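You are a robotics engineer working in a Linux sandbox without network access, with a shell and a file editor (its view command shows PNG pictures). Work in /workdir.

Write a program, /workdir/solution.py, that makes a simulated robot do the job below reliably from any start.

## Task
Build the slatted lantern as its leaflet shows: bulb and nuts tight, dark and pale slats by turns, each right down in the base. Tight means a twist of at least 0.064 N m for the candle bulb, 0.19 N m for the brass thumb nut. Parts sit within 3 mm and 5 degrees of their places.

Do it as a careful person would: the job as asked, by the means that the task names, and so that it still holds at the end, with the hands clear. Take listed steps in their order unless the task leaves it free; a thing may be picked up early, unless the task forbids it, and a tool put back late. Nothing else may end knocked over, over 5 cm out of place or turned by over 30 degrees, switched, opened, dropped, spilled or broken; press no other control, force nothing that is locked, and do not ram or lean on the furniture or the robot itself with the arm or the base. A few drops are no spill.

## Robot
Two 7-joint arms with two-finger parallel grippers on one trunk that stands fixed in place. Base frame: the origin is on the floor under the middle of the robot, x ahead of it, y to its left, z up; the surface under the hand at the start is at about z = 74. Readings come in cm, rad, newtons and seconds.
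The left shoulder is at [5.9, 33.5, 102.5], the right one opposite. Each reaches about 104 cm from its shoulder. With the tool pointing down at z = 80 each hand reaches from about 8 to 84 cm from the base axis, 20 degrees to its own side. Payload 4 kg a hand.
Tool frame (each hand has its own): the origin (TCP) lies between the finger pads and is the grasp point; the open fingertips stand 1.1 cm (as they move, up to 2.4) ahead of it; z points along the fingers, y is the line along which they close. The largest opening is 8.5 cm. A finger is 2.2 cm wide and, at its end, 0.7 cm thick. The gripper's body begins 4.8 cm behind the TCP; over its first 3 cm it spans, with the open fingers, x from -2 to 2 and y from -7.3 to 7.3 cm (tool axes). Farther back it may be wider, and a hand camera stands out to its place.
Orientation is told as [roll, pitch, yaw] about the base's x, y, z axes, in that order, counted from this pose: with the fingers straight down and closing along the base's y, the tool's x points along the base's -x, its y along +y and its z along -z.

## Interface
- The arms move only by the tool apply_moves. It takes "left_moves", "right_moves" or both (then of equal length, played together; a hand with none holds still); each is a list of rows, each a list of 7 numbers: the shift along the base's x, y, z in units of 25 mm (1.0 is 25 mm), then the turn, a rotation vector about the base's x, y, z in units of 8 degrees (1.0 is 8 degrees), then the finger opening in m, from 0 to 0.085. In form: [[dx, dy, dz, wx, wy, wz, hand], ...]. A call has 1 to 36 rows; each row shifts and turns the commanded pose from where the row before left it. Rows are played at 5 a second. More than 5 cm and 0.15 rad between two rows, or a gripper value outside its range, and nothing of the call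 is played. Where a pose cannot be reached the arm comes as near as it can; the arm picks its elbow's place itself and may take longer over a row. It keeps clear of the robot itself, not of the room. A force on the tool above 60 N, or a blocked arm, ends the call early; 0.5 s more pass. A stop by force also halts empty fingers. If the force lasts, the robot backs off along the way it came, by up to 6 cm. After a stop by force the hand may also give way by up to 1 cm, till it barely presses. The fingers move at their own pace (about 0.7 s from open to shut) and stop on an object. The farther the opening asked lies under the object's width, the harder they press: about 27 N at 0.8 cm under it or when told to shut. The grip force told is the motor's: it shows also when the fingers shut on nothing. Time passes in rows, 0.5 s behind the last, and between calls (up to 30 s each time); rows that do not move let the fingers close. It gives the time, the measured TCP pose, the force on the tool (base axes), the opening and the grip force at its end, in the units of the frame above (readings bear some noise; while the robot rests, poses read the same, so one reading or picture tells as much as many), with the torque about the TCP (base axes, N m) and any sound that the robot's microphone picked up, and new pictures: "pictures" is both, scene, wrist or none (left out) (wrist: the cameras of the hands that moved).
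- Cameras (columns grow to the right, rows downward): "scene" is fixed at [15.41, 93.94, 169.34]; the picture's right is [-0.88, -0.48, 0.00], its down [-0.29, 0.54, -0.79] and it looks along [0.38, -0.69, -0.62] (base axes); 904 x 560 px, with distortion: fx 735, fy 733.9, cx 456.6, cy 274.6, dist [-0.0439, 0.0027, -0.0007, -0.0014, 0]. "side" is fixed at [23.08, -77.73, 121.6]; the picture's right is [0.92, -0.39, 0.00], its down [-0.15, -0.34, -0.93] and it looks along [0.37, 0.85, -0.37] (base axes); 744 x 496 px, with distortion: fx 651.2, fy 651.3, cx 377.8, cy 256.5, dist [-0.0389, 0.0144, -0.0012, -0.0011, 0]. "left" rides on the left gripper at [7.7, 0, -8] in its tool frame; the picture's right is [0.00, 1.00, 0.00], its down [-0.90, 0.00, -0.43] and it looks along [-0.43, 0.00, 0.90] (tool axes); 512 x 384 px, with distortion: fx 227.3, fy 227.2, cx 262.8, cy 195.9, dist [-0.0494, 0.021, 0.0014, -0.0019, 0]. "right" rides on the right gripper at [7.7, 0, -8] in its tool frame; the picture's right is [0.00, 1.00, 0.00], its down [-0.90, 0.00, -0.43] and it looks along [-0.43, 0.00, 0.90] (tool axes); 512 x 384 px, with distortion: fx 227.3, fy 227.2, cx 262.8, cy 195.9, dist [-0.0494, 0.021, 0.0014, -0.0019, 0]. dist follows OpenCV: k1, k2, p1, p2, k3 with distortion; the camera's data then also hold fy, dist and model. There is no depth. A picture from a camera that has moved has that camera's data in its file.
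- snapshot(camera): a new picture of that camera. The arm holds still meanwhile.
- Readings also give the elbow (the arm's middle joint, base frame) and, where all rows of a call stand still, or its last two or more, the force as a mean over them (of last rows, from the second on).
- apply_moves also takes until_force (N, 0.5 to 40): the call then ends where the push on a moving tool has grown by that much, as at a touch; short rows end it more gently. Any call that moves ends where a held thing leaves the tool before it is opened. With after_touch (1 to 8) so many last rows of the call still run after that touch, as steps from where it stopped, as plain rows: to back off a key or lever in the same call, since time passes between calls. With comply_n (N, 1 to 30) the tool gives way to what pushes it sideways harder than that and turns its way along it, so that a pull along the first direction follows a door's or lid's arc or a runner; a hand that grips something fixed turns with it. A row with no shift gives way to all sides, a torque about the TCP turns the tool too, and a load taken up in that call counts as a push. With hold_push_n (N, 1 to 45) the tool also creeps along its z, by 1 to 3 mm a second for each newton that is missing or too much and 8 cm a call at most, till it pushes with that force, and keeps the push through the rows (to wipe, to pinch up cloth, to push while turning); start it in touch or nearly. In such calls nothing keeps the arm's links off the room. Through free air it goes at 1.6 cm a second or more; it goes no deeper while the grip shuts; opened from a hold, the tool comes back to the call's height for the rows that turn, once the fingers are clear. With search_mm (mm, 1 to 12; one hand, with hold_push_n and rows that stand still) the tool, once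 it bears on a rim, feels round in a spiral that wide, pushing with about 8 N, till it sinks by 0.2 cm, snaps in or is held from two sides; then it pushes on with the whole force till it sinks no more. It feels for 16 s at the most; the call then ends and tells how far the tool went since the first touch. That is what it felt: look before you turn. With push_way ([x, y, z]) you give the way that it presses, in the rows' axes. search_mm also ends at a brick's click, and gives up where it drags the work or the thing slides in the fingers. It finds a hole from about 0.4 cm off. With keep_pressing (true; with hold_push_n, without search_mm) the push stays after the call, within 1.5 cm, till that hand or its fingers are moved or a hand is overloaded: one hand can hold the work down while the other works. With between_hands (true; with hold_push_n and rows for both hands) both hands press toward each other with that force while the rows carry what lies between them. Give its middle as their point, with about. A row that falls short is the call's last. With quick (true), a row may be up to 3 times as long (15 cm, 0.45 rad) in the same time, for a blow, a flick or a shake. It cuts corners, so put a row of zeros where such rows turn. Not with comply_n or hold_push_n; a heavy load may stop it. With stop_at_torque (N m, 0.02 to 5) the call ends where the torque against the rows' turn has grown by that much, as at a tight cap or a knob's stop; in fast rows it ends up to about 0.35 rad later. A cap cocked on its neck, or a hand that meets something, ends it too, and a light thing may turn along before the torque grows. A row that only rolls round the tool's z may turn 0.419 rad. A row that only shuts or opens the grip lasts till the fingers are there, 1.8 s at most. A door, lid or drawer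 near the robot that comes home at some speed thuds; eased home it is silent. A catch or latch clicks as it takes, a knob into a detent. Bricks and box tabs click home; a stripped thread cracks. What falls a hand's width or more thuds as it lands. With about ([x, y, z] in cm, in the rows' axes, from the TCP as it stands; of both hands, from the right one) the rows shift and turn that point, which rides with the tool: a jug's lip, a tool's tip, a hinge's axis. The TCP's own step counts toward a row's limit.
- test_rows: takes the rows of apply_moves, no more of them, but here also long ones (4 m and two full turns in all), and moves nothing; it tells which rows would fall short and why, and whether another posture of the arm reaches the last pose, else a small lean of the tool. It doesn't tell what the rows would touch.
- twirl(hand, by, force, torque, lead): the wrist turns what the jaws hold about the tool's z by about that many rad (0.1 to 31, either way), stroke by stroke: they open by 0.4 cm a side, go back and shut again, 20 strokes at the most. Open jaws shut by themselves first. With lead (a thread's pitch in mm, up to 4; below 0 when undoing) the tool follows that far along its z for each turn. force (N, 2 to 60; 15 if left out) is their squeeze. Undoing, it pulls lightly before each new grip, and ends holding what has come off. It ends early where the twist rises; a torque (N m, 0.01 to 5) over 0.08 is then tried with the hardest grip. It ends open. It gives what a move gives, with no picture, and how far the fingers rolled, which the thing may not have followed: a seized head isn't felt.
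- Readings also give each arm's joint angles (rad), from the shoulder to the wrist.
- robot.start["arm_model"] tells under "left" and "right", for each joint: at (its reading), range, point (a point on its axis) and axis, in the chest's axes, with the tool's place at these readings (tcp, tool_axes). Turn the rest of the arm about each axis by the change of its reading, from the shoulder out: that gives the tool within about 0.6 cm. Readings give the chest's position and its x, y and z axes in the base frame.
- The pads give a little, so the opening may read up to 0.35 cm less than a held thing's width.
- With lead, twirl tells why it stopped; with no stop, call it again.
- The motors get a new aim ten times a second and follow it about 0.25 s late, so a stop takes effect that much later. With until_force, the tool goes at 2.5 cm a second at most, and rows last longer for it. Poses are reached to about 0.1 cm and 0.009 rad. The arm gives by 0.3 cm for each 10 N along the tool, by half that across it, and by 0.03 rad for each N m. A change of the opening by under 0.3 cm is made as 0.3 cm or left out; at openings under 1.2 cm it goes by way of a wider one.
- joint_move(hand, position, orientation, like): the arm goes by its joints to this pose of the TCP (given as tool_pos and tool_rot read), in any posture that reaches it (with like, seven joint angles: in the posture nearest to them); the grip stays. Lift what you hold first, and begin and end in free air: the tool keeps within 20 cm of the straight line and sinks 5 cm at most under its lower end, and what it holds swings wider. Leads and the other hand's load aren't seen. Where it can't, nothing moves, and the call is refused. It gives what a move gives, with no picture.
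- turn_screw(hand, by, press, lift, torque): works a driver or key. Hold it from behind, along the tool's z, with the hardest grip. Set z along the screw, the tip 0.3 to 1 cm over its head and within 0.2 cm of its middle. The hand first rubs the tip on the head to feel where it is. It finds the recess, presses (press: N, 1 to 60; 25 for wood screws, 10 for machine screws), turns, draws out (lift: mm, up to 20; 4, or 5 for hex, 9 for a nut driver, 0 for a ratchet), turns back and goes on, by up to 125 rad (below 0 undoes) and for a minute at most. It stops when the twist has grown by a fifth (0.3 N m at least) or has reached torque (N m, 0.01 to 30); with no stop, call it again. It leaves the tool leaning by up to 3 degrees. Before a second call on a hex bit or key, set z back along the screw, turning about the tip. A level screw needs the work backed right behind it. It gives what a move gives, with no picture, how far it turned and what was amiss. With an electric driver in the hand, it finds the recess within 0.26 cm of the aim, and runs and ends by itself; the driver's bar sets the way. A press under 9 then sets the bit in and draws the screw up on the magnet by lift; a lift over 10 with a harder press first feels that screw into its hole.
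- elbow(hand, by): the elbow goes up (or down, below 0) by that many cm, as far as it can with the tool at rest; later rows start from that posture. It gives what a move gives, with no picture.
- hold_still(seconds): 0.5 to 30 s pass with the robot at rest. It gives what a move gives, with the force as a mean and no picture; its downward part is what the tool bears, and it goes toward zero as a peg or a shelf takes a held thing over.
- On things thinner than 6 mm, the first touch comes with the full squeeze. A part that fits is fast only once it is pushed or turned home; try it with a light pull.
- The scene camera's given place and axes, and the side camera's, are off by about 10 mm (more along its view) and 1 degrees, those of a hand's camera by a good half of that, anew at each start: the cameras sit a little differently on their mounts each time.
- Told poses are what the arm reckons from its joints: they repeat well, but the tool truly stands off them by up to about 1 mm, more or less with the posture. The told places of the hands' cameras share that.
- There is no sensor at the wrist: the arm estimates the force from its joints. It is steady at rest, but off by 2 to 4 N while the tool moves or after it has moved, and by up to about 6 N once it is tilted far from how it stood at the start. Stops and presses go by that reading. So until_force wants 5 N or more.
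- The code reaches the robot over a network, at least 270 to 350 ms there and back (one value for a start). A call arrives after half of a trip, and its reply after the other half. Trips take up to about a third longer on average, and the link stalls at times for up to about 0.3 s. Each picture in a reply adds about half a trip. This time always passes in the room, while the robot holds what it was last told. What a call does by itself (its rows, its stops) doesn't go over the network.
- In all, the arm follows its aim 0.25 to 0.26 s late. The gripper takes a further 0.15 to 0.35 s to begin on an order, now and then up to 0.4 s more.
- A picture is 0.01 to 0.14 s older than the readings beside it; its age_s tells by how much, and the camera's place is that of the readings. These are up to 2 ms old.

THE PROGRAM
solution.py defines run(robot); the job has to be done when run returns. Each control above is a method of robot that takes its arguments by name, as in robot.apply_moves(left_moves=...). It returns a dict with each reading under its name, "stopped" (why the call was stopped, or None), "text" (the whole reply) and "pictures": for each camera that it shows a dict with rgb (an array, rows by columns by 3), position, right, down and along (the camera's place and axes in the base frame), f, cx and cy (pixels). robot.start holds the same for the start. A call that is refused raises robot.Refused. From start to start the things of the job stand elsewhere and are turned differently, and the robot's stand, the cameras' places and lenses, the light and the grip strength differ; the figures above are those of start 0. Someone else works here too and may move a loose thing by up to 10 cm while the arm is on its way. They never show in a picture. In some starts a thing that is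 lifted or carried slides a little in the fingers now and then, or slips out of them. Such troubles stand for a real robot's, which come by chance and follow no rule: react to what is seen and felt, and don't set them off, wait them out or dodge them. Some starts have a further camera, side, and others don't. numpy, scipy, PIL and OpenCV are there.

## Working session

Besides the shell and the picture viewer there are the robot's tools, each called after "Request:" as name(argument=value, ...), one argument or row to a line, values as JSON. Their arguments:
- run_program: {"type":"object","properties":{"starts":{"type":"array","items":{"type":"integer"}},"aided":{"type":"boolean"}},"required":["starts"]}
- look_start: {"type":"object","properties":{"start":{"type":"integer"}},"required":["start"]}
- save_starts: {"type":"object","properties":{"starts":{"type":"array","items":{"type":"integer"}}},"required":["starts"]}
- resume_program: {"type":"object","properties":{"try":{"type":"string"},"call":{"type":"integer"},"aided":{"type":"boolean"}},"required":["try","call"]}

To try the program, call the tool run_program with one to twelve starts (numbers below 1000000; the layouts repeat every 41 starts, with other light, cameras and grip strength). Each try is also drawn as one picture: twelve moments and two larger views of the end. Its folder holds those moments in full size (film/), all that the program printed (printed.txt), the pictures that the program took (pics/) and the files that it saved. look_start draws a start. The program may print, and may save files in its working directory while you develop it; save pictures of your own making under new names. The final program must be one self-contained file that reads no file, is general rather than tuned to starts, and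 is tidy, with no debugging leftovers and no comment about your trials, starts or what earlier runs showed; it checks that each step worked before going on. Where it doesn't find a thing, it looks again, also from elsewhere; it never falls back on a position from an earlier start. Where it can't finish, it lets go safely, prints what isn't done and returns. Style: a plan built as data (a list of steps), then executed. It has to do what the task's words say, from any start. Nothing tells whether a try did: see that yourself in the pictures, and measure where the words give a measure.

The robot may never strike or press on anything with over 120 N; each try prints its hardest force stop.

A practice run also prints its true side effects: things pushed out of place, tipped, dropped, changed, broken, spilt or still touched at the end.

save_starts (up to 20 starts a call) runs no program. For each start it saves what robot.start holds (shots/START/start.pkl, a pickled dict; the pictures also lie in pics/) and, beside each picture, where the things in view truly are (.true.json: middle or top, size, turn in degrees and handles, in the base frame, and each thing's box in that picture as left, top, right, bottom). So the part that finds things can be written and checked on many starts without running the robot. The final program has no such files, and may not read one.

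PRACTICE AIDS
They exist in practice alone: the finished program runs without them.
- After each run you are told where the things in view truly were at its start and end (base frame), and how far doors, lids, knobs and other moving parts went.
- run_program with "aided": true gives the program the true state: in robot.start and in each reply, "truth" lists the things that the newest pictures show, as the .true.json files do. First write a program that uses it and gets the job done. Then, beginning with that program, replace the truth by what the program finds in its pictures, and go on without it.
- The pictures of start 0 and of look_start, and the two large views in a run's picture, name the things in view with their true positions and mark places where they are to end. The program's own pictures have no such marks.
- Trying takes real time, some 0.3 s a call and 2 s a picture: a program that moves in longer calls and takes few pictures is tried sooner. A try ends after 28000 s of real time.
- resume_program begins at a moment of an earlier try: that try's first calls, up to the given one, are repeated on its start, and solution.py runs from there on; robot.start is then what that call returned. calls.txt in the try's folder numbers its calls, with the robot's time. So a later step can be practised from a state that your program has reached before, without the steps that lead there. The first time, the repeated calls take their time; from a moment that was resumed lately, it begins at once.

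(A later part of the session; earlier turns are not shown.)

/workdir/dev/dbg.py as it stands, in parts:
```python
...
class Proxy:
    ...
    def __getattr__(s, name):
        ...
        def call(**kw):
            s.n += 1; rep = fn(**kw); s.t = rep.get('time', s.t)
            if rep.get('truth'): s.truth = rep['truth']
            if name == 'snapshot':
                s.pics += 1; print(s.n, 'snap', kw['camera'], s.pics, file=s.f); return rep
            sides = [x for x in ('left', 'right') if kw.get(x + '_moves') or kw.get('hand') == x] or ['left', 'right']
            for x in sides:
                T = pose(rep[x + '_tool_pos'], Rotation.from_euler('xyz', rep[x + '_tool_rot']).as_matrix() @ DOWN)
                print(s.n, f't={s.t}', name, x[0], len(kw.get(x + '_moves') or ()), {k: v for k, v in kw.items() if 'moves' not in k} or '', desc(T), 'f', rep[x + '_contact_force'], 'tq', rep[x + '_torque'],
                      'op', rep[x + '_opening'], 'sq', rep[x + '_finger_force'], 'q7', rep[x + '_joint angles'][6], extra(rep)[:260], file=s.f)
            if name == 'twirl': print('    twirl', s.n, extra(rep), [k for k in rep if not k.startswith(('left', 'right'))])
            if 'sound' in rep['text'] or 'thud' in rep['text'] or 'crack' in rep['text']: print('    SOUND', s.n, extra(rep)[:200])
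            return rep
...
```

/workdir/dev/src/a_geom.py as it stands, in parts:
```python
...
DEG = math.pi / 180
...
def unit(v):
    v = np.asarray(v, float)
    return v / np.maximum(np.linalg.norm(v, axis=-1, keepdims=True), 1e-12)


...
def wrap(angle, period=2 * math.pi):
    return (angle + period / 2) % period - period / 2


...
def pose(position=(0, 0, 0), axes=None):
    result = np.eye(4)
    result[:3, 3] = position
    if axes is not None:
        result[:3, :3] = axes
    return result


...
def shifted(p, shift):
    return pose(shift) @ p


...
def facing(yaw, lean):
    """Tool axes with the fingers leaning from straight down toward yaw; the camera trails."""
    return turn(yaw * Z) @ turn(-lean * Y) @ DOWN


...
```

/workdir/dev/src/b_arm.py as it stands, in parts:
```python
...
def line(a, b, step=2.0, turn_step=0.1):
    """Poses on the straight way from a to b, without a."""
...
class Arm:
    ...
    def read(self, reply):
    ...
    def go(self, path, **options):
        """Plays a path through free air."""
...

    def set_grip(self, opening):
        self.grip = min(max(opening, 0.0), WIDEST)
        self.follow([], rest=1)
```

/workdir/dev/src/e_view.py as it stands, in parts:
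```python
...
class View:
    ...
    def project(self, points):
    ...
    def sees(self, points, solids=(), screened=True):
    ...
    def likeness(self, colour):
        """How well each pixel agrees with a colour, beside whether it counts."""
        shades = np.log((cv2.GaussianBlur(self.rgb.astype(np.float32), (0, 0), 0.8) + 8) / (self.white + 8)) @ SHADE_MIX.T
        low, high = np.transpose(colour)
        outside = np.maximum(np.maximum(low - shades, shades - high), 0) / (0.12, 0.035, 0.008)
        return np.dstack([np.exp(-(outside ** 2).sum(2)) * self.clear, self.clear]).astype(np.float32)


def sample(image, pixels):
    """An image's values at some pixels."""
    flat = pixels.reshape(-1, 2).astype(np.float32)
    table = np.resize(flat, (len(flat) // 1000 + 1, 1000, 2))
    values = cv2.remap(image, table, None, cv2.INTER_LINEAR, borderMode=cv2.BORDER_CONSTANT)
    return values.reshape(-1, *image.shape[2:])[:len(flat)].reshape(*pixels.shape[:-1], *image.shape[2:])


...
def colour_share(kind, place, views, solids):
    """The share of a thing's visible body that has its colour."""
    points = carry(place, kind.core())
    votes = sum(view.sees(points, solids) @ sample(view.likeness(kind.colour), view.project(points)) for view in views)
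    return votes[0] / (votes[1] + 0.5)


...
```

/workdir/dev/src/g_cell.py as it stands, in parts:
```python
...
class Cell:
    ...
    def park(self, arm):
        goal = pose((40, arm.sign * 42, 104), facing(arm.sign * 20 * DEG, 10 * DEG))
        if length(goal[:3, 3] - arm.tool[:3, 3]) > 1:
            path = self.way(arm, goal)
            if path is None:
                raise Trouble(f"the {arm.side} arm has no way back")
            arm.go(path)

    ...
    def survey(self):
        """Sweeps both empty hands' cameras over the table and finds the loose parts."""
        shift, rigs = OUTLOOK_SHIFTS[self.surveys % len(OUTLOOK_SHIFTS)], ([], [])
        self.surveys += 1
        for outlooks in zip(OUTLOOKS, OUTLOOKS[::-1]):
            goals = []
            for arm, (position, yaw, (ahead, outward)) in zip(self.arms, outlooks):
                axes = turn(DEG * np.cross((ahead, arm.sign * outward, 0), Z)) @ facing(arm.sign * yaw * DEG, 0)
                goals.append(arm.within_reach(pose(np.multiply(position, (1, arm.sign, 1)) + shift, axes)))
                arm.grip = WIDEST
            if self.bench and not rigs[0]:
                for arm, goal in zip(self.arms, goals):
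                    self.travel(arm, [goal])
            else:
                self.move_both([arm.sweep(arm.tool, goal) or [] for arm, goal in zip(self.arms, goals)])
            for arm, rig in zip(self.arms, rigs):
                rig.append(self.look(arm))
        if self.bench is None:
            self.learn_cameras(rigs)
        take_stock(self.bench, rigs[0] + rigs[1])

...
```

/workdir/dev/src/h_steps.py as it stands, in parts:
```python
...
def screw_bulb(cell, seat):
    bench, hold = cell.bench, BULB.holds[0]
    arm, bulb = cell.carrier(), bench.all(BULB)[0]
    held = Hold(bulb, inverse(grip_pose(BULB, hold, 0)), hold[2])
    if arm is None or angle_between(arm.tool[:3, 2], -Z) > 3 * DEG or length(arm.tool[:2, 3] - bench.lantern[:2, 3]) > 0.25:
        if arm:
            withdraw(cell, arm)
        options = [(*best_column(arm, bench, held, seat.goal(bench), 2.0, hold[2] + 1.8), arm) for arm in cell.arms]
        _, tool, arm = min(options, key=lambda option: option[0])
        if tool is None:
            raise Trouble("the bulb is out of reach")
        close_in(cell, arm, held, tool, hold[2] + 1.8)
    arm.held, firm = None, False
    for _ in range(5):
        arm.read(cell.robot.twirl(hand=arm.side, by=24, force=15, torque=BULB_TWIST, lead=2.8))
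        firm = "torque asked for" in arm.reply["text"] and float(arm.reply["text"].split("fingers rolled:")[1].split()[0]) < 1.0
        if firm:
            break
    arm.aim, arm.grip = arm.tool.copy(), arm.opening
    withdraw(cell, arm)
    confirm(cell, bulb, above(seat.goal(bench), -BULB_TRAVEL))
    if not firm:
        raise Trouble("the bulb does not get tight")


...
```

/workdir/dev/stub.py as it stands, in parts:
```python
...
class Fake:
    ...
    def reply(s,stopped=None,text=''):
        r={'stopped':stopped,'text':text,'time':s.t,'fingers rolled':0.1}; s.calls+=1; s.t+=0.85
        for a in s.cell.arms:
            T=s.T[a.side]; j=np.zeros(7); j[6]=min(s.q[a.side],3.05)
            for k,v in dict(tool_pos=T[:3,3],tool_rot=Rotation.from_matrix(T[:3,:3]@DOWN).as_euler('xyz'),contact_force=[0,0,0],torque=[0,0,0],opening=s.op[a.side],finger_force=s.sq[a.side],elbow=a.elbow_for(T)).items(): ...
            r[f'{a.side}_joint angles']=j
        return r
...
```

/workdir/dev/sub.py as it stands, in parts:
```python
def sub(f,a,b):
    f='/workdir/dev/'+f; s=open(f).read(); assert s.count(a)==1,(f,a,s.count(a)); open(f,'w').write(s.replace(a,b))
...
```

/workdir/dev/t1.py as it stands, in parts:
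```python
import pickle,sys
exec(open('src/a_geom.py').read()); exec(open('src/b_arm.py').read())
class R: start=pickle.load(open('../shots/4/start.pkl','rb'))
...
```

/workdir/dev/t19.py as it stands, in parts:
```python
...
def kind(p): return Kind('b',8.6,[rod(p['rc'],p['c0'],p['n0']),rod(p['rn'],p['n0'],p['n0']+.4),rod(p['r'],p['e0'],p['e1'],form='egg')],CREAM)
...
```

```bash
cd /workdir/dev; cat sub.py; python - <<'EOF'
exec(open('sub.py').read())
sub('src/e_view.py','''    votes = sum(view.sees(points, solids) @ sample(view.likeness(kind.colour), view.project(points)) for view in views)
''','''    votes = sum(view.sees(points + 0.6 * unit(view.eye - points), solids) @ sample(view.likeness(kind.colour), view.project(points))
                for view in views)
''')
sub('src/b_arm.py','''    def set_grip(self, opening):''','''    def unwind(self):
        """Brings a shoulder that is folded over backward into the usual posture, in which the arm reaches farther."""
        if self.joints[1] < 0 and abs(self.joints[0]) > math.pi / 2:
            self.go(line(self.tool, shifted(self.tool, max(110 - self.tool[2, 3], 0) * Z)))
            like = wrap(self.joints * (1, -1, 1, 1, 1, 1, 1) + (math.pi, 0, math.pi, 0, 0, 0, 0))
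            self.read(self.robot.joint_move(hand=self.side, position=self.reply[f"{self.side}_tool_pos"],
                                            orientation=self.reply[f"{self.side}_tool_rot"], like=like.tolist()))
            self.aim = self.tool.copy()

    def set_grip(self, opening):''')
sub('src/g_cell.py','''pose((40, arm.sign * 42, 104), facing(arm.sign * 20 * DEG, 10 * DEG))''','''pose((45, arm.sign * 44, 103), facing(arm.sign * 30 * DEG, 0))''')
sub('src/g_cell.py','''        self.surveys += 1
''','''        self.surveys += 1
        for arm in self.arms:
            arm.unwind()
''')
sub('src/h_steps.py','''float(arm.reply["text"].split("fingers rolled:")[1].split()[0]) < 1.0''','''arm.reply["fingers rolled"] < 1.0''')
sub('dbg.py',"""'q7', rep[x + '_joint angles'][6]""","""'q', np.array(rep[x + '_joint angles'])""")
EOF
./mk.sh dbg.py
```

```text
def sub(f,a,b):
    f='/workdir/dev/'+f; s=open(f).read(); assert s.count(a)==1,(f,a,s.count(a)); open(f,'w').write(s.replace(a,b))
def cut(f,a,b,new):
    f='/workdir/dev/'+f; s=open(f).read(); i=s.index(a); j=s.index(b,i+1) if b else len(s); open(f,'w').write(s[:i]+new+s[j:])
```

Request:
run_program(
  starts=[9,10,12,13],
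)

```text
start 9: the simulator could not run this start; take another

start 10: the program ran to its end; ended at 799 s after 309 calls; force stops 0; side effects: none; picture: runs/015_start10/film.png
truly, at the start (base frame, cm): brass collar middle [66.7, 8.7, 75.9], turned -77.0 degrees; opal shade middle [53.6, 19.8, 80.7], turned -96.0 degrees; top frame middle [72.5, 23.0, 76.9], turned -90.0 degrees; corner sleeve middle [58.5, 30.0, 81.7], turned -90.0 degrees; corner sleeve middle [58.5, 24.5, 81.7], turned -90.0 degrees; corner sleeve middle [58.5, 19.0, 81.7], turned -90.0 degrees; corner sleeve middle [58.5, 13.5, 81.7], turned -90.0 degrees; dark slat middle [56.0, -31.3, 84.4], turned 0.0 degrees; pale slat middle [65.0, -36.3, 84.4], turned 0.0 degrees; dark slat middle [56.0, -41.3, 84.4], turned 0.0 degrees; pale slat middle [56.0, -36.3, 84.4], turned 0.0 degrees; dark slat middle [65.0, -46.3, 84.4], turned 0.0 degrees; pale slat middle [65.0, -31.3, 84.4], turned 0.0 degrees; dark slat middle [65.0, -41.3, 84.4], turned 0.0 degrees; pale slat middle [56.0, -46.3, 84.4], turned 0.0 degrees; candle bulb middle [61.5, -23.5, 79.8], turned -90.0 degrees
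truly, at the end (base frame, cm): brass collar middle [67.0, -8.9, 78.3], turned -93.0 degrees; opal shade middle [67.0, -9.0, 83.4], turned -127.0 degrees; top frame middle [72.5, 23.0, 76.9], turned -90.0 degrees; corner sleeve middle [61.3, -3.1, 84.1], turned -106.0 degrees; corner sleeve middle [72.8, -14.9, 84.1], turned -122.0 degrees; corner sleeve middle [69.8, 0.8, 77.7], turned -168.0 degrees; corner sleeve middle [72.9, -3.4, 84.1], turned -102.0 degrees; dark slat middle [56.0, -31.3, 84.4], turned 0.0 degrees; pale slat middle [65.0, -36.3, 84.4], turned 0.0 degrees; dark slat middle [56.0, -41.3, 84.4], turned 0.0 degrees; pale slat middle [56.0, -36.3, 84.4], turned 0.0 degrees; dark slat middle [65.0, -46.3, 84.4], turned 0.0 degrees; pale slat middle [65.0, -31.3, 84.4], turned 0.0 degrees; dark slat middle [65.0, -41.3, 84.4], turned 0.0 degrees; pale slat middle [56.0, -46.3, 84.4], turned 0.0 degrees; candle bulb middle [67.0, -9.0, 83.0], turned -75.0 degrees
sleeve onto the far right rod: the left arm stopped: stopped in row 7 (left hand): the held thing left the tool; the commanded pose is now the measured one
sleeve onto the near right rod: the corner sleeve cannot be taken as it lies
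sleeve onto the near right rod: the corner sleeve cannot be taken as it lies
sleeve onto the near right rod: the corner sleeve cannot be taken as it lies
sleeve onto the near right rod: the corner sleeve cannot be taken as it lies
Not done: sleeve onto the near right rod; frame onto the rods; nut onto the far left rod; screw the far left nut tight; nut onto the far right rod; screw the fa
END call 309 t=798.7 real 2560 pics 135

start 12: the simulator could not run this start; take another

start 13: the simulator could not run this start; take another
```

```bash
cd /workdir/runs; ls -d 015*; ls 015_start9 015_start12 015_start13 2>&1 | head -30; sed -n '/^STEP 5/,$p' 015_start10/log.txt | cut -c1-190 | head -120
```

```text
015_start10
015_start12
015_start13
015_start9
015_start12:
log.txt
moves.txt
pics
printed.txt
sight_022.pkl
sight_024.pkl
sight_030.pkl
sight_033.pkl
sight_039.pkl
sight_043.pkl
sight_047.pkl
sight_051.pkl
sight_053.pkl
sight_059.pkl
sight_062.pkl
sight_069.pkl
sight_075.pkl
sight_079.pkl
sight_081.pkl
sight_087.pkl
sight_090.pkl
sight_095.pkl
sight_099.pkl
sight_102.pkl
sight_104.pkl
sight_111.pkl
sight_114.pkl
sight_118.pkl
sight_122.pkl
STEP 5 call 113 t=314.0 real 566: sleeve onto the far left rod
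    pick 113 left [57.87 13.49 88.14] yaw -0 lean 30 held [-0.6   0.   12.85] yaw 0 lean 30 open 3.35 cost 0.59
    sight 115 l corner sleeve: [58.48 13.49 75.29] ax [-0.3 -0.1] tilt 0.3 hd -0.0 moved [ 0.01 -0.02 -0.01] 0.4deg merit 0.88 agr 0.88 seen 1.00 cpu 0.1
    sight 117 l corner sleeve: [58.51 13.46 75.28] ax [-0.6 -0. ] tilt 0.6 hd -0.0 moved [ 0.03 -0.03 -0.01] 0.3deg merit 0.82 agr 0.82 seen 1.00 cpu 0.1
    sight 124 l corner sleeve: [72.85 -3.24 95.22] ax [0.4 0.3] tilt 0.5 hd -14.9 moved [ 0.07 -0.05 -0.06] 0.6deg merit 0.76 agr 0.76 seen 1.00 cpu 0.1
    watch 124 [ 66.99 -18.86  95.98] yaw 90 lean 35 cpu 0.1
    sight 127 lr corner sleeve: [72.57 -3.01 92.73] ax [ 0.9 -0.3] tilt 1.0 hd -14.9 moved [-0.25  0.21  0.11] 0.3deg merit 0.72 agr 0.72 seen 1.66 cpu 0.3 | brass collar off [-0.06  0.02  0
    steer 130 x3 miss [-0.02 -0.03 -0.01] ax [ 0.24 -0.18] tool [ 72.3   -3.25 105.71] yaw -15 lean 30
    lower 131 short 0.14 miss [ 0.03 -0.  ] f [2.  1.8 4.2] op 1.59 TOUCH
    sight 133 lr corner sleeve: [72.88 -3.32 77.64] ax [-0.5  0. ] tilt 0.5 hd -14.9 moved [ 0.1  -0.14 -0.06] 0.6deg merit 0.77 agr 0.77 seen 1.67 cpu 0.3 | brass collar off [-0.01 -0.01  0
    sight 137 lr corner sleeve: [72.85 -3.16 77.67] ax [-0.3  0. ] tilt 0.3 hd -14.9 moved [0.1  0.01 0.12] 0.3deg merit 0.84 agr 0.84 seen 1.93 cpu 0.2 | brass collar off [-0.04  0.05  0.  
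STEP 6 call 137 t=353.3 real 644: sleeve onto the far right rod
    pick 137 left [57.73 18.81 88.01] yaw 15 lean 40 held [-0.78  0.   12.73] yaw 0 lean 40 open 3.35 cost 1.54
    sight 139 l corner sleeve: [58.49 19.01 75.28] ax [-0.2 -0.1] tilt 0.2 hd 0.0 moved [ 0.01  0.01 -0.01] 0.3deg merit 0.88 agr 0.88 seen 0.94 cpu 0.1
    sight 141 l corner sleeve: [58.53 18.98 75.26] ax [-0.4 -0.1] tilt 0.4 hd 0.0 moved [ 0.04 -0.03 -0.01] 0.2deg merit 0.82 agr 0.82 seen 1.00 cpu 0.1
    SOUND 147 heard: thud | stopped in row 7 (left hand): the held thing left the tool; the commanded pose is now the measured one
sleeve onto the far right rod: the left arm stopped: stopped in row 7 (left hand): the held thing left the tool; the commanded pose is now the measured one
  RECOVER 147
    survey cpu 5 lantern [66.95 -8.97 77.56] ax [0. 0.] tilt 0.0 hd -0.1
      top frame [72.48 22.99 76.36] ax [ 0.  -0.1] tilt 0.1 hd -0.0 0.69
      corner sleeve [58.49 30.02 75.28] ax [-0.  -0.1] tilt 0.1 hd 0.0 0.77
      corner sleeve [58.49 24.52 75.25] ax [-0.1 -0.1] tilt 0.1 hd -0.0 0.71
      dark slat [ 55.85 -31.39  75.57] ax [-0.1  1. ] tilt 1.0 hd -0.4 0.71
      dark slat [ 64.78 -46.42  75.55] ax [0.1 1.2] tilt 1.2 hd -1.1 0.70
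      dark slat [ 64.77 -41.38  75.57] ax [0.1 1. ] tilt 1.0 hd 0.5 0.67
      dark slat [ 55.78 -41.37  75.59] ax [0.2 1. ] tilt 1.0 hd 0.8 0.61
      pale slat [ 55.72 -46.35  75.58] ax [0.5 1. ] tilt 1.1 hd -0.2 0.72
      pale slat [ 64.76 -36.4   75.62] ax [0.1 1. ] tilt 1.1 hd 0.1 0.71
      pale slat [ 55.84 -36.39  75.64] ax [-0.1  1. ] tilt 1.0 hd 0.1 0.68
      pale slat [ 64.9  -31.36  75.62] ax [-0.3  0.8] tilt 0.9 hd -0.0 0.63
      thumb nut [51.95 11.81 75.16] ax [0. 0.] tilt 0.0 hd 0.0 0.71
      thumb nut [ 51.15 -19.93  75.16] ax [0. 0.] tilt 0.0 hd 0.0 0.70
      thumb nut [53.93  2.01 75.16] ax [0. 0.] tilt 0.0 hd 0.0 0.69
      thumb nut [ 82.38 -26.27  75.16] ax [0. 0.] tilt 0.0 hd 0.0 0.67
      corner sleeve [72.95 -5.   77.62] ax [-25.3  63.7] tilt 96.5 hd -154.4 0.53
      bulb holder [ 61.51 -23.53  75.25] ax [-0.   0.7] tilt 0.7 hd -0.0 0.52
    pick 173 left [57.73 24.3  87.98] yaw 15 lean 40 held [-0.78  0.   12.73] yaw 0 lean 40 open 3.35 cost 1.54
    sight 175 l corner sleeve: [58.51 24.48 75.25] ax [-0.3 -0.1] tilt 0.3 hd -0.0 moved [ 0.02 -0.04 -0.01] 0.2deg merit 0.87 agr 0.87 seen 0.96 cpu 0.1
    sight 177 l corner sleeve: [58.52 24.51 75.24] ax [-0.3 -0.1] tilt 0.3 hd -0.0 moved [ 0.01  0.02 -0.01] 0.0deg merit 0.83 agr 0.83 seen 1.00 cpu 0.1
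    sight 183 l corner sleeve: [ 72.77 -14.81  95.19] ax [0.3 0.1] tilt 0.3 hd -14.7 moved [-0.03  0.1  -0.05] 0.4deg merit 0.74 agr 0.74 seen 1.00 cpu 0.1
    watch 185 [ 68.88 -29.35 101.55] yaw 75 lean 35 cpu 0.2
    sight 188 lr corner sleeve: [ 72.68 -14.72  92.82] ax [-0.2 -0.3] tilt 0.4 hd -15.1 moved [-0.03  0.04  0.04] 0.4deg merit 0.82 agr 0.82 seen 1.70 cpu 0.3 | brass collar off [-0.01  0.05
    steer 188 x0 miss [-0.06  0.06 -0.04] ax [-0.24 -0.25] tool [ 71.87 -14.62 105.58] yaw -15 lean 40
    lower 189 short 14.99 miss [-0.07  0.12] f [ 0.  -0.2  1.2] op 1.51 TOUCH
    sight 191 lr corner sleeve: [ 72.68 -14.48  92.54] ax [-0.1 -0.7] tilt 0.7 hd -15.0 moved [ 0.    0.17 -0.  ] 0.5deg merit 0.81 agr 0.81 seen 1.76 cpu 0.3 | brass collar off [-0.01  0.05
    steer 193 x2 miss [-0.01 -0.04  0.01] ax [ 0.25 -0.27] tool [ 71.97 -14.8  105.63] yaw -15 lean 40
    lower 194 short 14.06 miss [ 0.02 -0.05] f [1.5 1.3 0.6] op 1.51 TOUCH
    sight 196 lr corner sleeve: [ 72.7  -15.    91.66] ax [-0.  0.] tilt 0.0 hd -15.3 moved [-0.06 -0.18  0.04] 0.1deg merit 0.78 agr 0.78 seen 1.76 cpu 0.3 | brass collar off [-0.02  0.04  
    lower 198 short 0.13 miss [-0.01 -0.23] f [-2.5  0.3  4.3] op 1.51 
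    sight 200 lr corner sleeve: [ 72.72 -14.92  77.68] ax [-0.4 -0. ] tilt 0.4 hd -15.3 moved [-0.01  0.09  0.  ] 0.2deg merit 0.81 agr 0.81 seen 1.55 cpu 0.3 | brass collar off [-0.03  0.06
    sight 204 lr corner sleeve: [ 72.72 -14.86  77.67] ax [-0.4 -0.1] tilt 0.4 hd -15.3 moved [-0.02 -0.08  0.11] 0.4deg merit 0.82 agr 0.82 seen 1.93 cpu 0.2 | brass collar off [-0.03  0.04
STEP 7 call 204 t=497.3 real 897: sleeve onto the near left rod
    pick 204 left [58.08 29.89 88.21] yaw 15 lean 20 held [-0.41  0.   12.94] yaw 0 lean 20 open 3.35 cost 0.49
    sight 206 l corner sleeve: [58.53 30.03 75.27] ax [-0.3 -0.1] tilt 0.3 hd 0.0 moved [ 0.04  0.01 -0.  ] 0.3deg merit 0.91 agr 0.91 seen 1.00 cpu 0.1
    sight 208 l corner sleeve: [58.51 30.02 75.26] ax [-0.4 -0.2] tilt 0.4 hd 0.0 moved [-0.03 -0.   -0.01] 0.1deg merit 0.86 agr 0.86 seen 1.00 cpu 0.1
    sight 214 l corner sleeve: [61.14 -3.24 95.08] ax [0.6 0.1] tilt 0.6 hd 0.1 moved [ 0.02 -0.07 -0.03] 0.5deg merit 0.67 agr 0.67 seen 1.00 cpu 0.1
    watch 215 [ 63.73 -12.84  98.76] yaw 105 lean 35 cpu 0.2
    sight 218 lr corner sleeve: [60.99 -3.19 92.94] ax [0.3 0.6] tilt 0.7 hd -0.0 moved [-0.16  0.05  0.05] 0.1deg merit 0.73 agr 0.73 seen 1.78 cpu 0.3 | brass collar off [ 0.    0.01 -0.  
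    steer 223 x5 miss [ 0.01 -0.01  0.08] ax [ 0.1  -0.01] tool [ 60.9   -3.21 105.83] yaw -0 lean 20
    lower 224 short 0.12 miss [ 0.01 -0.01] f [-1.1  1.9  5.9] op 1.51 
    sight 226 lr corner sleeve: [61.21 -3.11 77.67] ax [-0.2 -0.3] tilt 0.4 hd 0.1 moved [ 0.04  0.06 -0.01] 0.4deg merit 0.68 agr 0.68 seen 1.64 cpu 0.4 | brass collar off [0.01 0.02 0.  ] 
    sight 230 lr corner sleeve: [61.08 -3.07 77.66] ax [0. 0.] tilt 0.0 hd 0.1 moved [-0.07  0.09  0.11] 0.0deg merit 0.79 agr 0.79 seen 1.91 cpu 0.2 | brass collar off [-0.01  0.02  0.  ] 0
STEP 8 call 230 t=539.2 real 982: sleeve onto the near right rod
sleeve onto the near right rod: the corner sleeve cannot be taken as it lies
  RECOVER 230
    survey cpu 2 lantern [66.95 -8.97 77.56] ax [0. 0.] tilt 0.0 hd -0.1
      top frame [72.47 23.   76.42] ax [ 0.  -0.2] tilt 0.2 hd 0.0 0.73
      corner sleeve [72.29 -5.26 77.69] ax [-21.5  67.4] tilt 96.6 hd -158.2 0.67
      dark slat [ 64.79 -46.28  75.62] ax [-0.1  0.8] tilt 0.8 hd -0.5 0.67
      dark slat [ 55.92 -31.43  75.54] ax [-0.1  1.2] tilt 1.2 hd 0.0 0.67
      dark slat [ 55.87 -41.36  75.6 ] ax [-0.2  1.1] tilt 1.1 hd 0.7 0.61
      dark slat [ 64.77 -41.28  75.6 ] ax [-0.1  0.7] tilt 0.7 hd 0.4 0.60
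      pale slat [ 55.86 -36.37  75.64] ax [-0.   1.1] tilt 1.1 hd -0.0 0.68
      pale slat [ 55.81 -46.34  75.67] ax [0.  1.1] tilt 1.1 hd 0.2 0.67
      pale slat [ 64.83 -31.33  75.59] ax [0.2 0.8] tilt 0.8 hd 0.2 0.63
      pale slat [ 64.83 -36.28  75.6 ] ax [-0.2  0.7] tilt 0.7 hd 0.3 0.63
      thumb nut [51.96 11.82 75.16] ax [0. 0.] tilt 0.0 hd 0.0 0.75
      thumb nut [53.95  2.03 75.16] ax [0. 0.] tilt 0.0 hd 0.0 0.74
      thumb nut [ 82.43 -26.27  75.16] ax [0. 0.] tilt 0.0 hd 0.0 0.70
      thumb nut [ 51.2  -19.92  75.16] ax [0. 0.] tilt 0.0 hd 0.0 0.67
      bulb holder [ 61.53 -23.51  75.26] ax [-0.   0.7] tilt 0.7 hd 0.0 0.52
sleeve onto the near right rod: the corner sleeve cannot be taken as it lies
  RECOVER 256
    survey cpu 2 lantern [66.95 -8.97 77.56] ax [0. 0.] tilt 0.0 hd -0.1
      top frame [72.48 22.98 76.4 ] ax [ 0.1 -0.1] tilt 0.1 hd -0.1 0.73
      corner sleeve [72.13 -5.34 77.86] ax [-20.5  68.1] tilt 97.3 hd -159.2 0.61
      dark slat [ 64.8  -46.38  75.58] ax [0.1 1.1] tilt 1.1 hd -0.0 0.73
      dark slat [ 64.8  -41.39  75.61] ax [0.  1.1] tilt 1.1 hd 0.3 0.67
      dark slat [ 55.91 -31.4   75.56] ax [-0.3  1.1] tilt 1.2 hd -0.4 0.65
      dark slat [ 55.84 -41.37  75.63] ax [-0.   1.1] tilt 1.1 hd 0.6 0.61
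      pale slat [ 64.84 -36.41  75.59] ax [0.  1.1] tilt 1.1 hd 0.4 0.70
      pale slat [ 55.77 -46.37  75.67] ax [0.3 1.2] tilt 1.2 hd 0.5 0.70
      pale slat [ 55.81 -36.4   75.62] ax [0.1 1.2] tilt 1.2 hd 0.2 0.67
      pale slat [ 64.86 -31.37  75.57] ax [0.1 1. ] tilt 1.0 hd 0.1 0.64
      thumb nut [53.96  2.04 75.16] ax [0. 0.] tilt 0.0 hd 0.0 0.74
      thumb nut [ 82.4  -26.25  75.16] ax [0. 0.] tilt 0.0 hd 0.0 0.74
      thumb nut [51.95 11.83 75.16] ax [0. 0.] tilt 0.0 hd 0.0 0.74
      thumb nut [ 51.18 -19.88  75.16] ax [0. 0.] tilt 0.0 hd 0.0 0.71
      bulb holder [ 61.53 -23.51  75.26] ax [-0.   0.7] tilt 0.7 hd 0.0 0.52
sleeve onto the near right rod: the corner sleeve cannot be taken as it lies
  RECOVER 281
    survey cpu 229 lantern [66.95 -8.97 77.56] ax [0. 0.] tilt 0.0 hd -0.1
      top frame [72.49 22.97 76.37] ax [-0. -0.] tilt 0.1 hd -0.1 0.69
      corner sleeve [72.14 -5.25 78.08] ax [-20.7  67.5] tilt 98.3 hd -158.9 0.60
      dark slat [ 55.85 -31.4   75.58] ax [-0.1  1.1] tilt 1.1 hd -0.3 0.72
      dark slat [ 64.79 -46.42  75.57] ax [0.1 1.2] tilt 1.2 hd -0.9 0.70
      dark slat [ 64.82 -41.4   75.6 ] ax [-0.2  1.1] tilt 1.1 hd 0.7 0.67
      dark slat [ 55.79 -41.39  75.61] ax [0.2 1.1] tilt 1.1 hd 1.0 0.60
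      pale slat [ 55.7  -46.36  75.63] ax [0.5 1.1] tilt 1.2 hd 0.2 0.73
      pale slat [ 64.77 -36.41  75.61] ax [0.1 1.1] tilt 1.1 hd 0.2 0.72
      pale slat [ 55.84 -36.41  75.63] ax [-0.1  1.1] tilt 1.1 hd 0.1 0.68
      pale slat [ 64.86 -31.42  75.57] ax [-0.   1.1] tilt 1.1 hd -0.1 0.65
      thumb nut [51.95 11.82 75.16] ax [0. 0.] tilt 0.0 hd 0.0 0.74
      thumb nut [ 51.16 -19.94  75.16] ax [0. 0.] tilt 0.0 hd 0.0 0.71
      thumb nut [53.92  2.01 75.16] ax [0. 0.] tilt 0.0 hd 0.0 0.71
      thumb nut [ 82.39 -26.27  75.16] ax [0. 0.] tilt 0.0 hd 0.0 0.67
      bulb holder [ 61.53 -23.51  75.26] ax [-0.   0.7] tilt 0.7 hd 0.0 0.52
sleeve onto the near right rod: the corner sleeve cannot be taken as it lies
STEP 9 call 307 t=767.8 real 2537: let go
STEP 10 call 307 t=767.8 real 2537: hands clear
```

```bash
cd /workdir/runs; for r in 015_start9 015_start12 015_start13; do echo == $r; ls $r | grep -v sight | tr '\n' ' '; cat $r/printed.txt | tail -5; grep -v "^   " $r/log.txt | cut -c1-200 | tail -22; tail -6 $r/log.txt | cut -c1-200; tail -3 $r/moves.txt | cut -c1-300; ls -l --time-style=full-iso $r/log.txt $r/moves.txt; done; free -m; cat /sys/fs/cgroup/memory.max /sys/fs/cgroup/memory.peak /sys/fs/cgroup/memory.events 2>/dev/null; df -h /workdir
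```

```text
== 015_start9
log.txt moves.txt pics printed.txt solution.py state_00.pkl state_01.pkl state_02.pkl state_03.pkl state_04.pkl state_05.pkl state_06.pkl state_07.pkl state_08.pkl STEP 0 call 0 t=0.0 real 0: find the parts
STEP 1 call 22 t=37.7 real 105: collar over the socket
STEP 2 call 57 t=127.7 real 277: bulb into the socket
STEP 3 call 77 t=168.0 real 323: screw the bulb tight
STEP 4 call 83 t=275.2 real 569: shade into the collar
STEP 5 call 107 t=323.2 real 645: sleeve onto the far left rod
STEP 6 call 137 t=376.8 real 809: sleeve onto the far right rod
STEP 7 call 162 t=431.0 real 909: sleeve onto the near left rod
STEP 8 call 193 t=491.2 real 1116: sleeve onto the near right rod
    sight 208 lr corner sleeve: [61.16 -4.95 93.11] ax [-0.1  0.2] tilt 0.2 hd -0.1 moved [ 0.02 -0.01  0.05] 0.3deg merit 0.81 agr 0.81 seen 1.80 cpu 0.4 | brass collar off [-0.03  0.    0.  ] -0.0
    steer 210 x2 miss [-0.02  0.    0.04] ax [-0.12  0.15] tool [ 60.84  -4.81 105.79] yaw -0 lean 20
    lower 211 short 14.05 miss [ 0.   -0.05] f [ 0.9  3.7 -0.1] op 1.51 TOUCH
    sight 213 lr corner sleeve: [61.13 -4.84 91.68] ax [ 0.4 -0.2] tilt 0.4 hd -0.2 moved [-0.09  0.09  0.05] 0.6deg merit 0.80 agr 0.80 seen 1.79 cpu 0.4 | brass collar off [-0.03  0.    0.  ] -0.0
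    steer 214 x1 miss [-0.03  0.02  0.08] ax [-0.03  0.05] tool [ 60.83  -4.83 105.18] yaw -0 lean 20
    lower 215 short 14.09 miss [0.02 0.04] f [ 0.2  3.  -0.7] op 1.47 TOUCH
215 t=537.9 apply_moves l 30 {'until_force': 11} [ 60.81  -4.79 104.48] yaw 0 lean 21 f [0.2, 3.0, -0.7] tq [-0.53, -0.1, -0.15] op 1.47 sq 22.7 q [ 0.37  0.81 -0.87  0.93  0.9   1.42  2.09] stopped in row 7 (left hand): the force on the tool changed by as much as was asked; the commanded pose now l
216 snap left 88
217 snap right 89
-rw-r--r-- 1 agent agent 13232 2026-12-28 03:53:21.297980657 +0000 015_start9/log.txt
-rw-r--r-- 1 agent agent 27486 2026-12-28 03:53:26.140224282 +0000 015_start9/moves.txt
== 015_start12
log.txt moves.txt pics printed.txt solution.py state_00.pkl state_01.pkl state_02.pkl state_03.pkl state_04.pkl state_05.pkl state_06.pkl state_07.pkl state_08.pkl state_09.pkl state_10.pkl STEP 0 call 0 t=0.0 real 0: find the parts
STEP 1 call 21 t=30.4 real 99: collar over the socket
STEP 2 call 49 t=120.8 real 226: bulb into the socket
STEP 3 call 71 t=162.4 real 276: screw the bulb tight
STEP 4 call 77 t=279.3 real 513: shade into the collar
STEP 5 call 101 t=326.5 real 577: sleeve onto the far left rod
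STEP 6 call 124 t=363.5 real 647: sleeve onto the far right rod
STEP 7 call 149 t=416.8 real 750: sleeve onto the near left rod
STEP 8 call 181 t=478.1 real 918: sleeve onto the near right rod
STEP 9 call 213 t=548.5 real 1103: frame onto the rods
STEP 10 call 234 t=582.7 real 1168: nut onto the far left rod
    sight 238 l thumb nut: [52.92 -5.71 75.23] ax [ 0.1 -0. ] tilt 0.1 hd 0.0 moved [ 0.02 -0.03 -0.  ] 0.1deg merit 0.73 agr 0.73 seen 1.00 cpu 0.1
    sight 244 l thumb nut: [72.94 11.82 95.02] ax [-0.  -0.1] tilt 0.2 hd 15.1 moved [ 0.18  0.02 -0.16] 0.1deg merit 0.18 agr 0.63 seen 1.00 cpu 0.1
    watch 245 [ 69.07  -2.96 105.37] yaw 75 lean 35 cpu 0.2
    sight 248 lr thumb nut: [72.94 11.84 92.82] ax [0.4 0.2] tilt 0.4 hd 15.2 moved [-0.03  0.05  0.06] 0.1deg merit 0.45 agr 0.65 seen 1.26 cpu 0.4 | top frame off [0.09 0.04 0.01] -0.2
    steer 250 x2 miss [-0.02  0.03  0.07] ax [0.36 0.32] tool [72.29 11.59 95.93] yaw 15 lean 15
    lower 251 short 0.33 miss [-0.05  0.02] f [1.3 0.  0.9] op 2.37 TOUCH
251 t=649.2 apply_moves l 5 {'until_force': 8} [72.26 11.58 95.33] yaw 15 lean 15 f [1.3, 0.0, 0.9] tq [0.24, -0.13, -0.05] op 2.37 sq 23.7 q [ 0.21  0.91 -0.46  0.83  0.56  1.29  2.29] stopped in row 5 (left hand): the force on the tool changed by as much as was asked; the commanded pose now lies o
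252 snap left 102
253 snap right 103
-rw-r--r-- 1 agent agent 15415 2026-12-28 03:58:08.992234620 +0000 015_start12/log.txt
-rw-r--r-- 1 agent agent 30378 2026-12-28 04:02:11.164243471 +0000 015_start12/moves.txt
== 015_start13
log.txt moves.txt pics printed.txt solution.py state_00.pkl state_01.pkl state_02.pkl state_03.pkl state_04.pkl state_05.pkl state_06.pkl state_07.pkl state_08.pkl state_09.pkl state_10.pkl STEP 0 call 0 t=0.0 real 0: find the parts
STEP 1 call 21 t=28.2 real 96: collar over the socket
STEP 2 call 43 t=99.4 real 188: bulb into the socket
STEP 3 call 62 t=136.4 real 233: screw the bulb tight
STEP 4 call 68 t=266.8 real 521: shade into the collar
STEP 5 call 91 t=312.8 real 584: sleeve onto the far left rod
STEP 6 call 114 t=348.7 real 652: sleeve onto the far right rod
STEP 7 call 141 t=406.0 real 748: sleeve onto the near left rod
STEP 8 call 177 t=469.7 real 927: sleeve onto the near right rod
STEP 9 call 200 t=519.7 real 1007: frame onto the rods
STEP 10 call 226 t=558.3 real 1079: nut onto the far left rod
    lower 242 short 0.11 miss [ 0.07 -0.07] f [-1.1 -1.5  6.2] op 2.39 
    sight 244 lr thumb nut: [72.85 16.86 92.27] ax [-7.8 -4.4] tilt 8.9 hd 30.3 moved [0.01 0.03 0.11] 8.2deg merit 0.73 agr 0.73 seen 1.00 cpu 0.4 | top frame off [-0.03  0.02  0.03] -0.2
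    steer 247 x3 miss [-0.02  0.02  0.16] ax [-0.08 -0.07] tool [72.52 16.69 95.92] yaw 30 lean 7
    lower 248 short 0.23 miss [-0.03 -0.02] f [-2.9  1.   7.5] op 2.39 
    sight 250 lr thumb nut: [72.72 16.84 92.31] ax [0.2 0.1] tilt 0.2 hd 30.1 moved [-0.01 -0.04  0.03] 0.5deg merit 0.69 agr 0.69 seen 1.10 cpu 0.4 | top frame off [-0.01 -0.    0.02] -0.0
    lower 252 short -0.14 miss [0.14 0.38] f [-0.9 -6.1  9.3] op 2.36 
252 t=620.0 apply_moves l 1 {'until_force': 11} [72.66 17.13 94.77] yaw 31 lean 7 f [-0.9, -6.1, 9.3] tq [0.08, -0.09, 0.02] op 2.36 sq 19.7 q [ 0.12  0.99 -0.53  0.67  0.53  1.46  2.16] 
253 snap left 101
254 snap right 102
-rw-r--r-- 1 agent agent 15133 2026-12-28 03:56:58.084232028 +0000 015_start13/log.txt
-rw-r--r-- 1 agent agent 30206 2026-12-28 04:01:21.712241663 +0000 015_start13/moves.txt
               total        used        free      shared  buff/cache   available
Mem:            3984         351        3615          13         239        3633
Swap:              0           0           0
Filesystem      Size  Used Avail Use% Mounted on
/dev/vda        252G  2.3G   79G   3% /
```

```bash
cd /workdir/runs; awk '$1>=141 && $1<=149' 015_start10/moves.txt | cut -c1-330; awk '$1<=4' 015_start10/moves.txt | cut -c1-330; ls 015_start10/film; ls 006_start2 006_start9; cat 006_start2/printed.txt | tail
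```

```text
141 snap left 57
142 t=362.7 apply_moves l 1  [57.67 18.67 91.81] yaw 15 lean 40 f [-2.5, 2.9, 0.5] tq [-0.22, -0.2, -0.29] op 3.35 sq 0.1 q [ 0.1   0.54 -0.61  2.01  1.51  0.79  1.09] 
143 t=365.1 apply_moves l 4 {'until_force': 12} [57.66 18.77 88.02] yaw 15 lean 40 f [0.4, 1.9, 1.8] tq [-0.23, 0.25, -0.22] op 3.35 sq 0.0 q [ 0.13  0.62 -0.57  2.05  1.66  0.79  0.93] 
144 t=366.5 apply_moves l 1  [57.65 18.77 88.02] yaw 15 lean 40 f [0.5, 1.9, 1.9] tq [-0.23, 0.26, -0.22] op 1.51 sq 38.3 q [ 0.13  0.62 -0.57  2.05  1.66  0.79  0.93] 
145 t=369.7 apply_moves l 11  [ 57.67  18.75 107.97] yaw 15 lean 40 f [-0.1, 1.9, 0.7] tq [-0.18, 0.1, -0.25] op 1.51 sq 38.3 q [-0.06  0.29 -0.77  1.74  0.97  0.94  1.74] 
146 t=377.6 apply_moves r 35  [ 44.91 -44.1  103.07] yaw -30 lean 0 f [2.2, 0.3, -3.3] tq [-0.14, 0.43, -0.06] op 8.53 sq 0.1 q [-0.81  0.33 -0.72  1.6   0.23  1.3   2.68] 
147 t=379.8 apply_moves l 10  [ 67.44  -3.78 107.82] yaw -5 lean 39 f [0.3, 1.2, 2.1] tq [-0.15, 0.31, -0.09] op 0.57 sq 0.0 q [ 0.33  0.72 -0.79  1.12  1.09  1.12  2.05] heard: thud | stopped in row 7 (left hand): the held thing left the tool; the commanded pose is now the measured one
148 t=380.9 apply_moves l 1  [ 67.41  -3.86 109.79] yaw -5 lean 39 f [1.5, 1.4, 0.3] tq [-0.07, 0.28, -0.14] op 0.57 sq 0.0 q [ 0.33  0.71 -0.8   1.06  1.07  1.16  2.09] 
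149 t=381.9 apply_moves r 1  [ 44.98 -44.12 105.05] yaw -30 lean 0 f [0.2, 0.0, -3.5] tq [-0.09, 0.21, -0.02] op 8.53 sq 0.1 q [-0.81  0.32 -0.72  1.55  0.21  1.36  2.68] 
1 t=1.1 apply_moves r 2  [ 42.92 -33.38 109.98] yaw 0 lean 0 f [2.2, -2.9, -2.3] tq [0.36, 0.28, -0.09] op 8.53 sq 0.0 q [ 2.11 -0.66  1.34  1.57  0.65  1.71  2.43] 
2 t=9.9 joint_move r 0 {'hand': 'right', 'position': [42.92, -33.38, 109.98], 'orientation': [-0.004, -0.004, 0.007], 'like': [-1.0345926535897938, 0.6560000000000001, -1.7995926535897926, 1.5709999999999997, 0.649, 1.71, 2.4290000000000003]} [ 42.91 -33.37 109.98] yaw 1 lean 1 f [0.3, 0.2, -1.5] tq [-0.02, 0.06, 0.0] op 8.53 sq
3 t=12.9 apply_moves l 10  [ 56.01  44.09 108.97] yaw 0 lean 20 f [2.1, 0.0, 0.4] tq [0.04, 0.37, -0.09] op 8.53 sq 0.0 q [-0.84  0.8  -1.16  0.95  0.38  1.73  3.06] 
3 t=12.9 apply_moves r 10  [ 56.07 -24.01 109.02] yaw 25 lean 8 f [0.5, -0.9, 0.3] tq [0.04, 0.1, -0.01] op 8.53 sq 0.1 q [-0.27  0.9  -1.44  0.87  0.87  2.    2.88] 
4 snap left 1
00_0s.png
01_31s.png
02_81s.png
03_107s.png
04_136s.png
05_224s.png
06_295s.png
07_349s.png
08_439s.png
09_564s.png
10_675s.png
11_799s.png
006_start2:
film
film.png
pics
printed.txt
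solution.py

006_start9:
film
film.png
pics
printed.txt
solution.py
    both(robot,{L:L.sweep(L.aim,survey_pose(L,*l)),R:R.sweep(R.aim,survey_pose(R,*r))},pictures='wrist')
    ~~~~^^^^^^^^^^^^^^^^^^^^^^^^^^^^^^^^^^^^^^^^^^^^^^^^^^^^^^^^^^^^^^^^^^^^^^^^^^^^^^^^^^^^^^^^^^^^^^^^
  File "solution.py", line 694, in both
    rep=robot.apply_moves(**{f'{a.side}_moves':r+[[0.0]*6+[a.grip/100]]*(n-len(r)) for a,r in rows.items()},**opts)
           ~~~~~~~~~~~~^^
Refused: the rows must be a list of 1 to 36 entries
```

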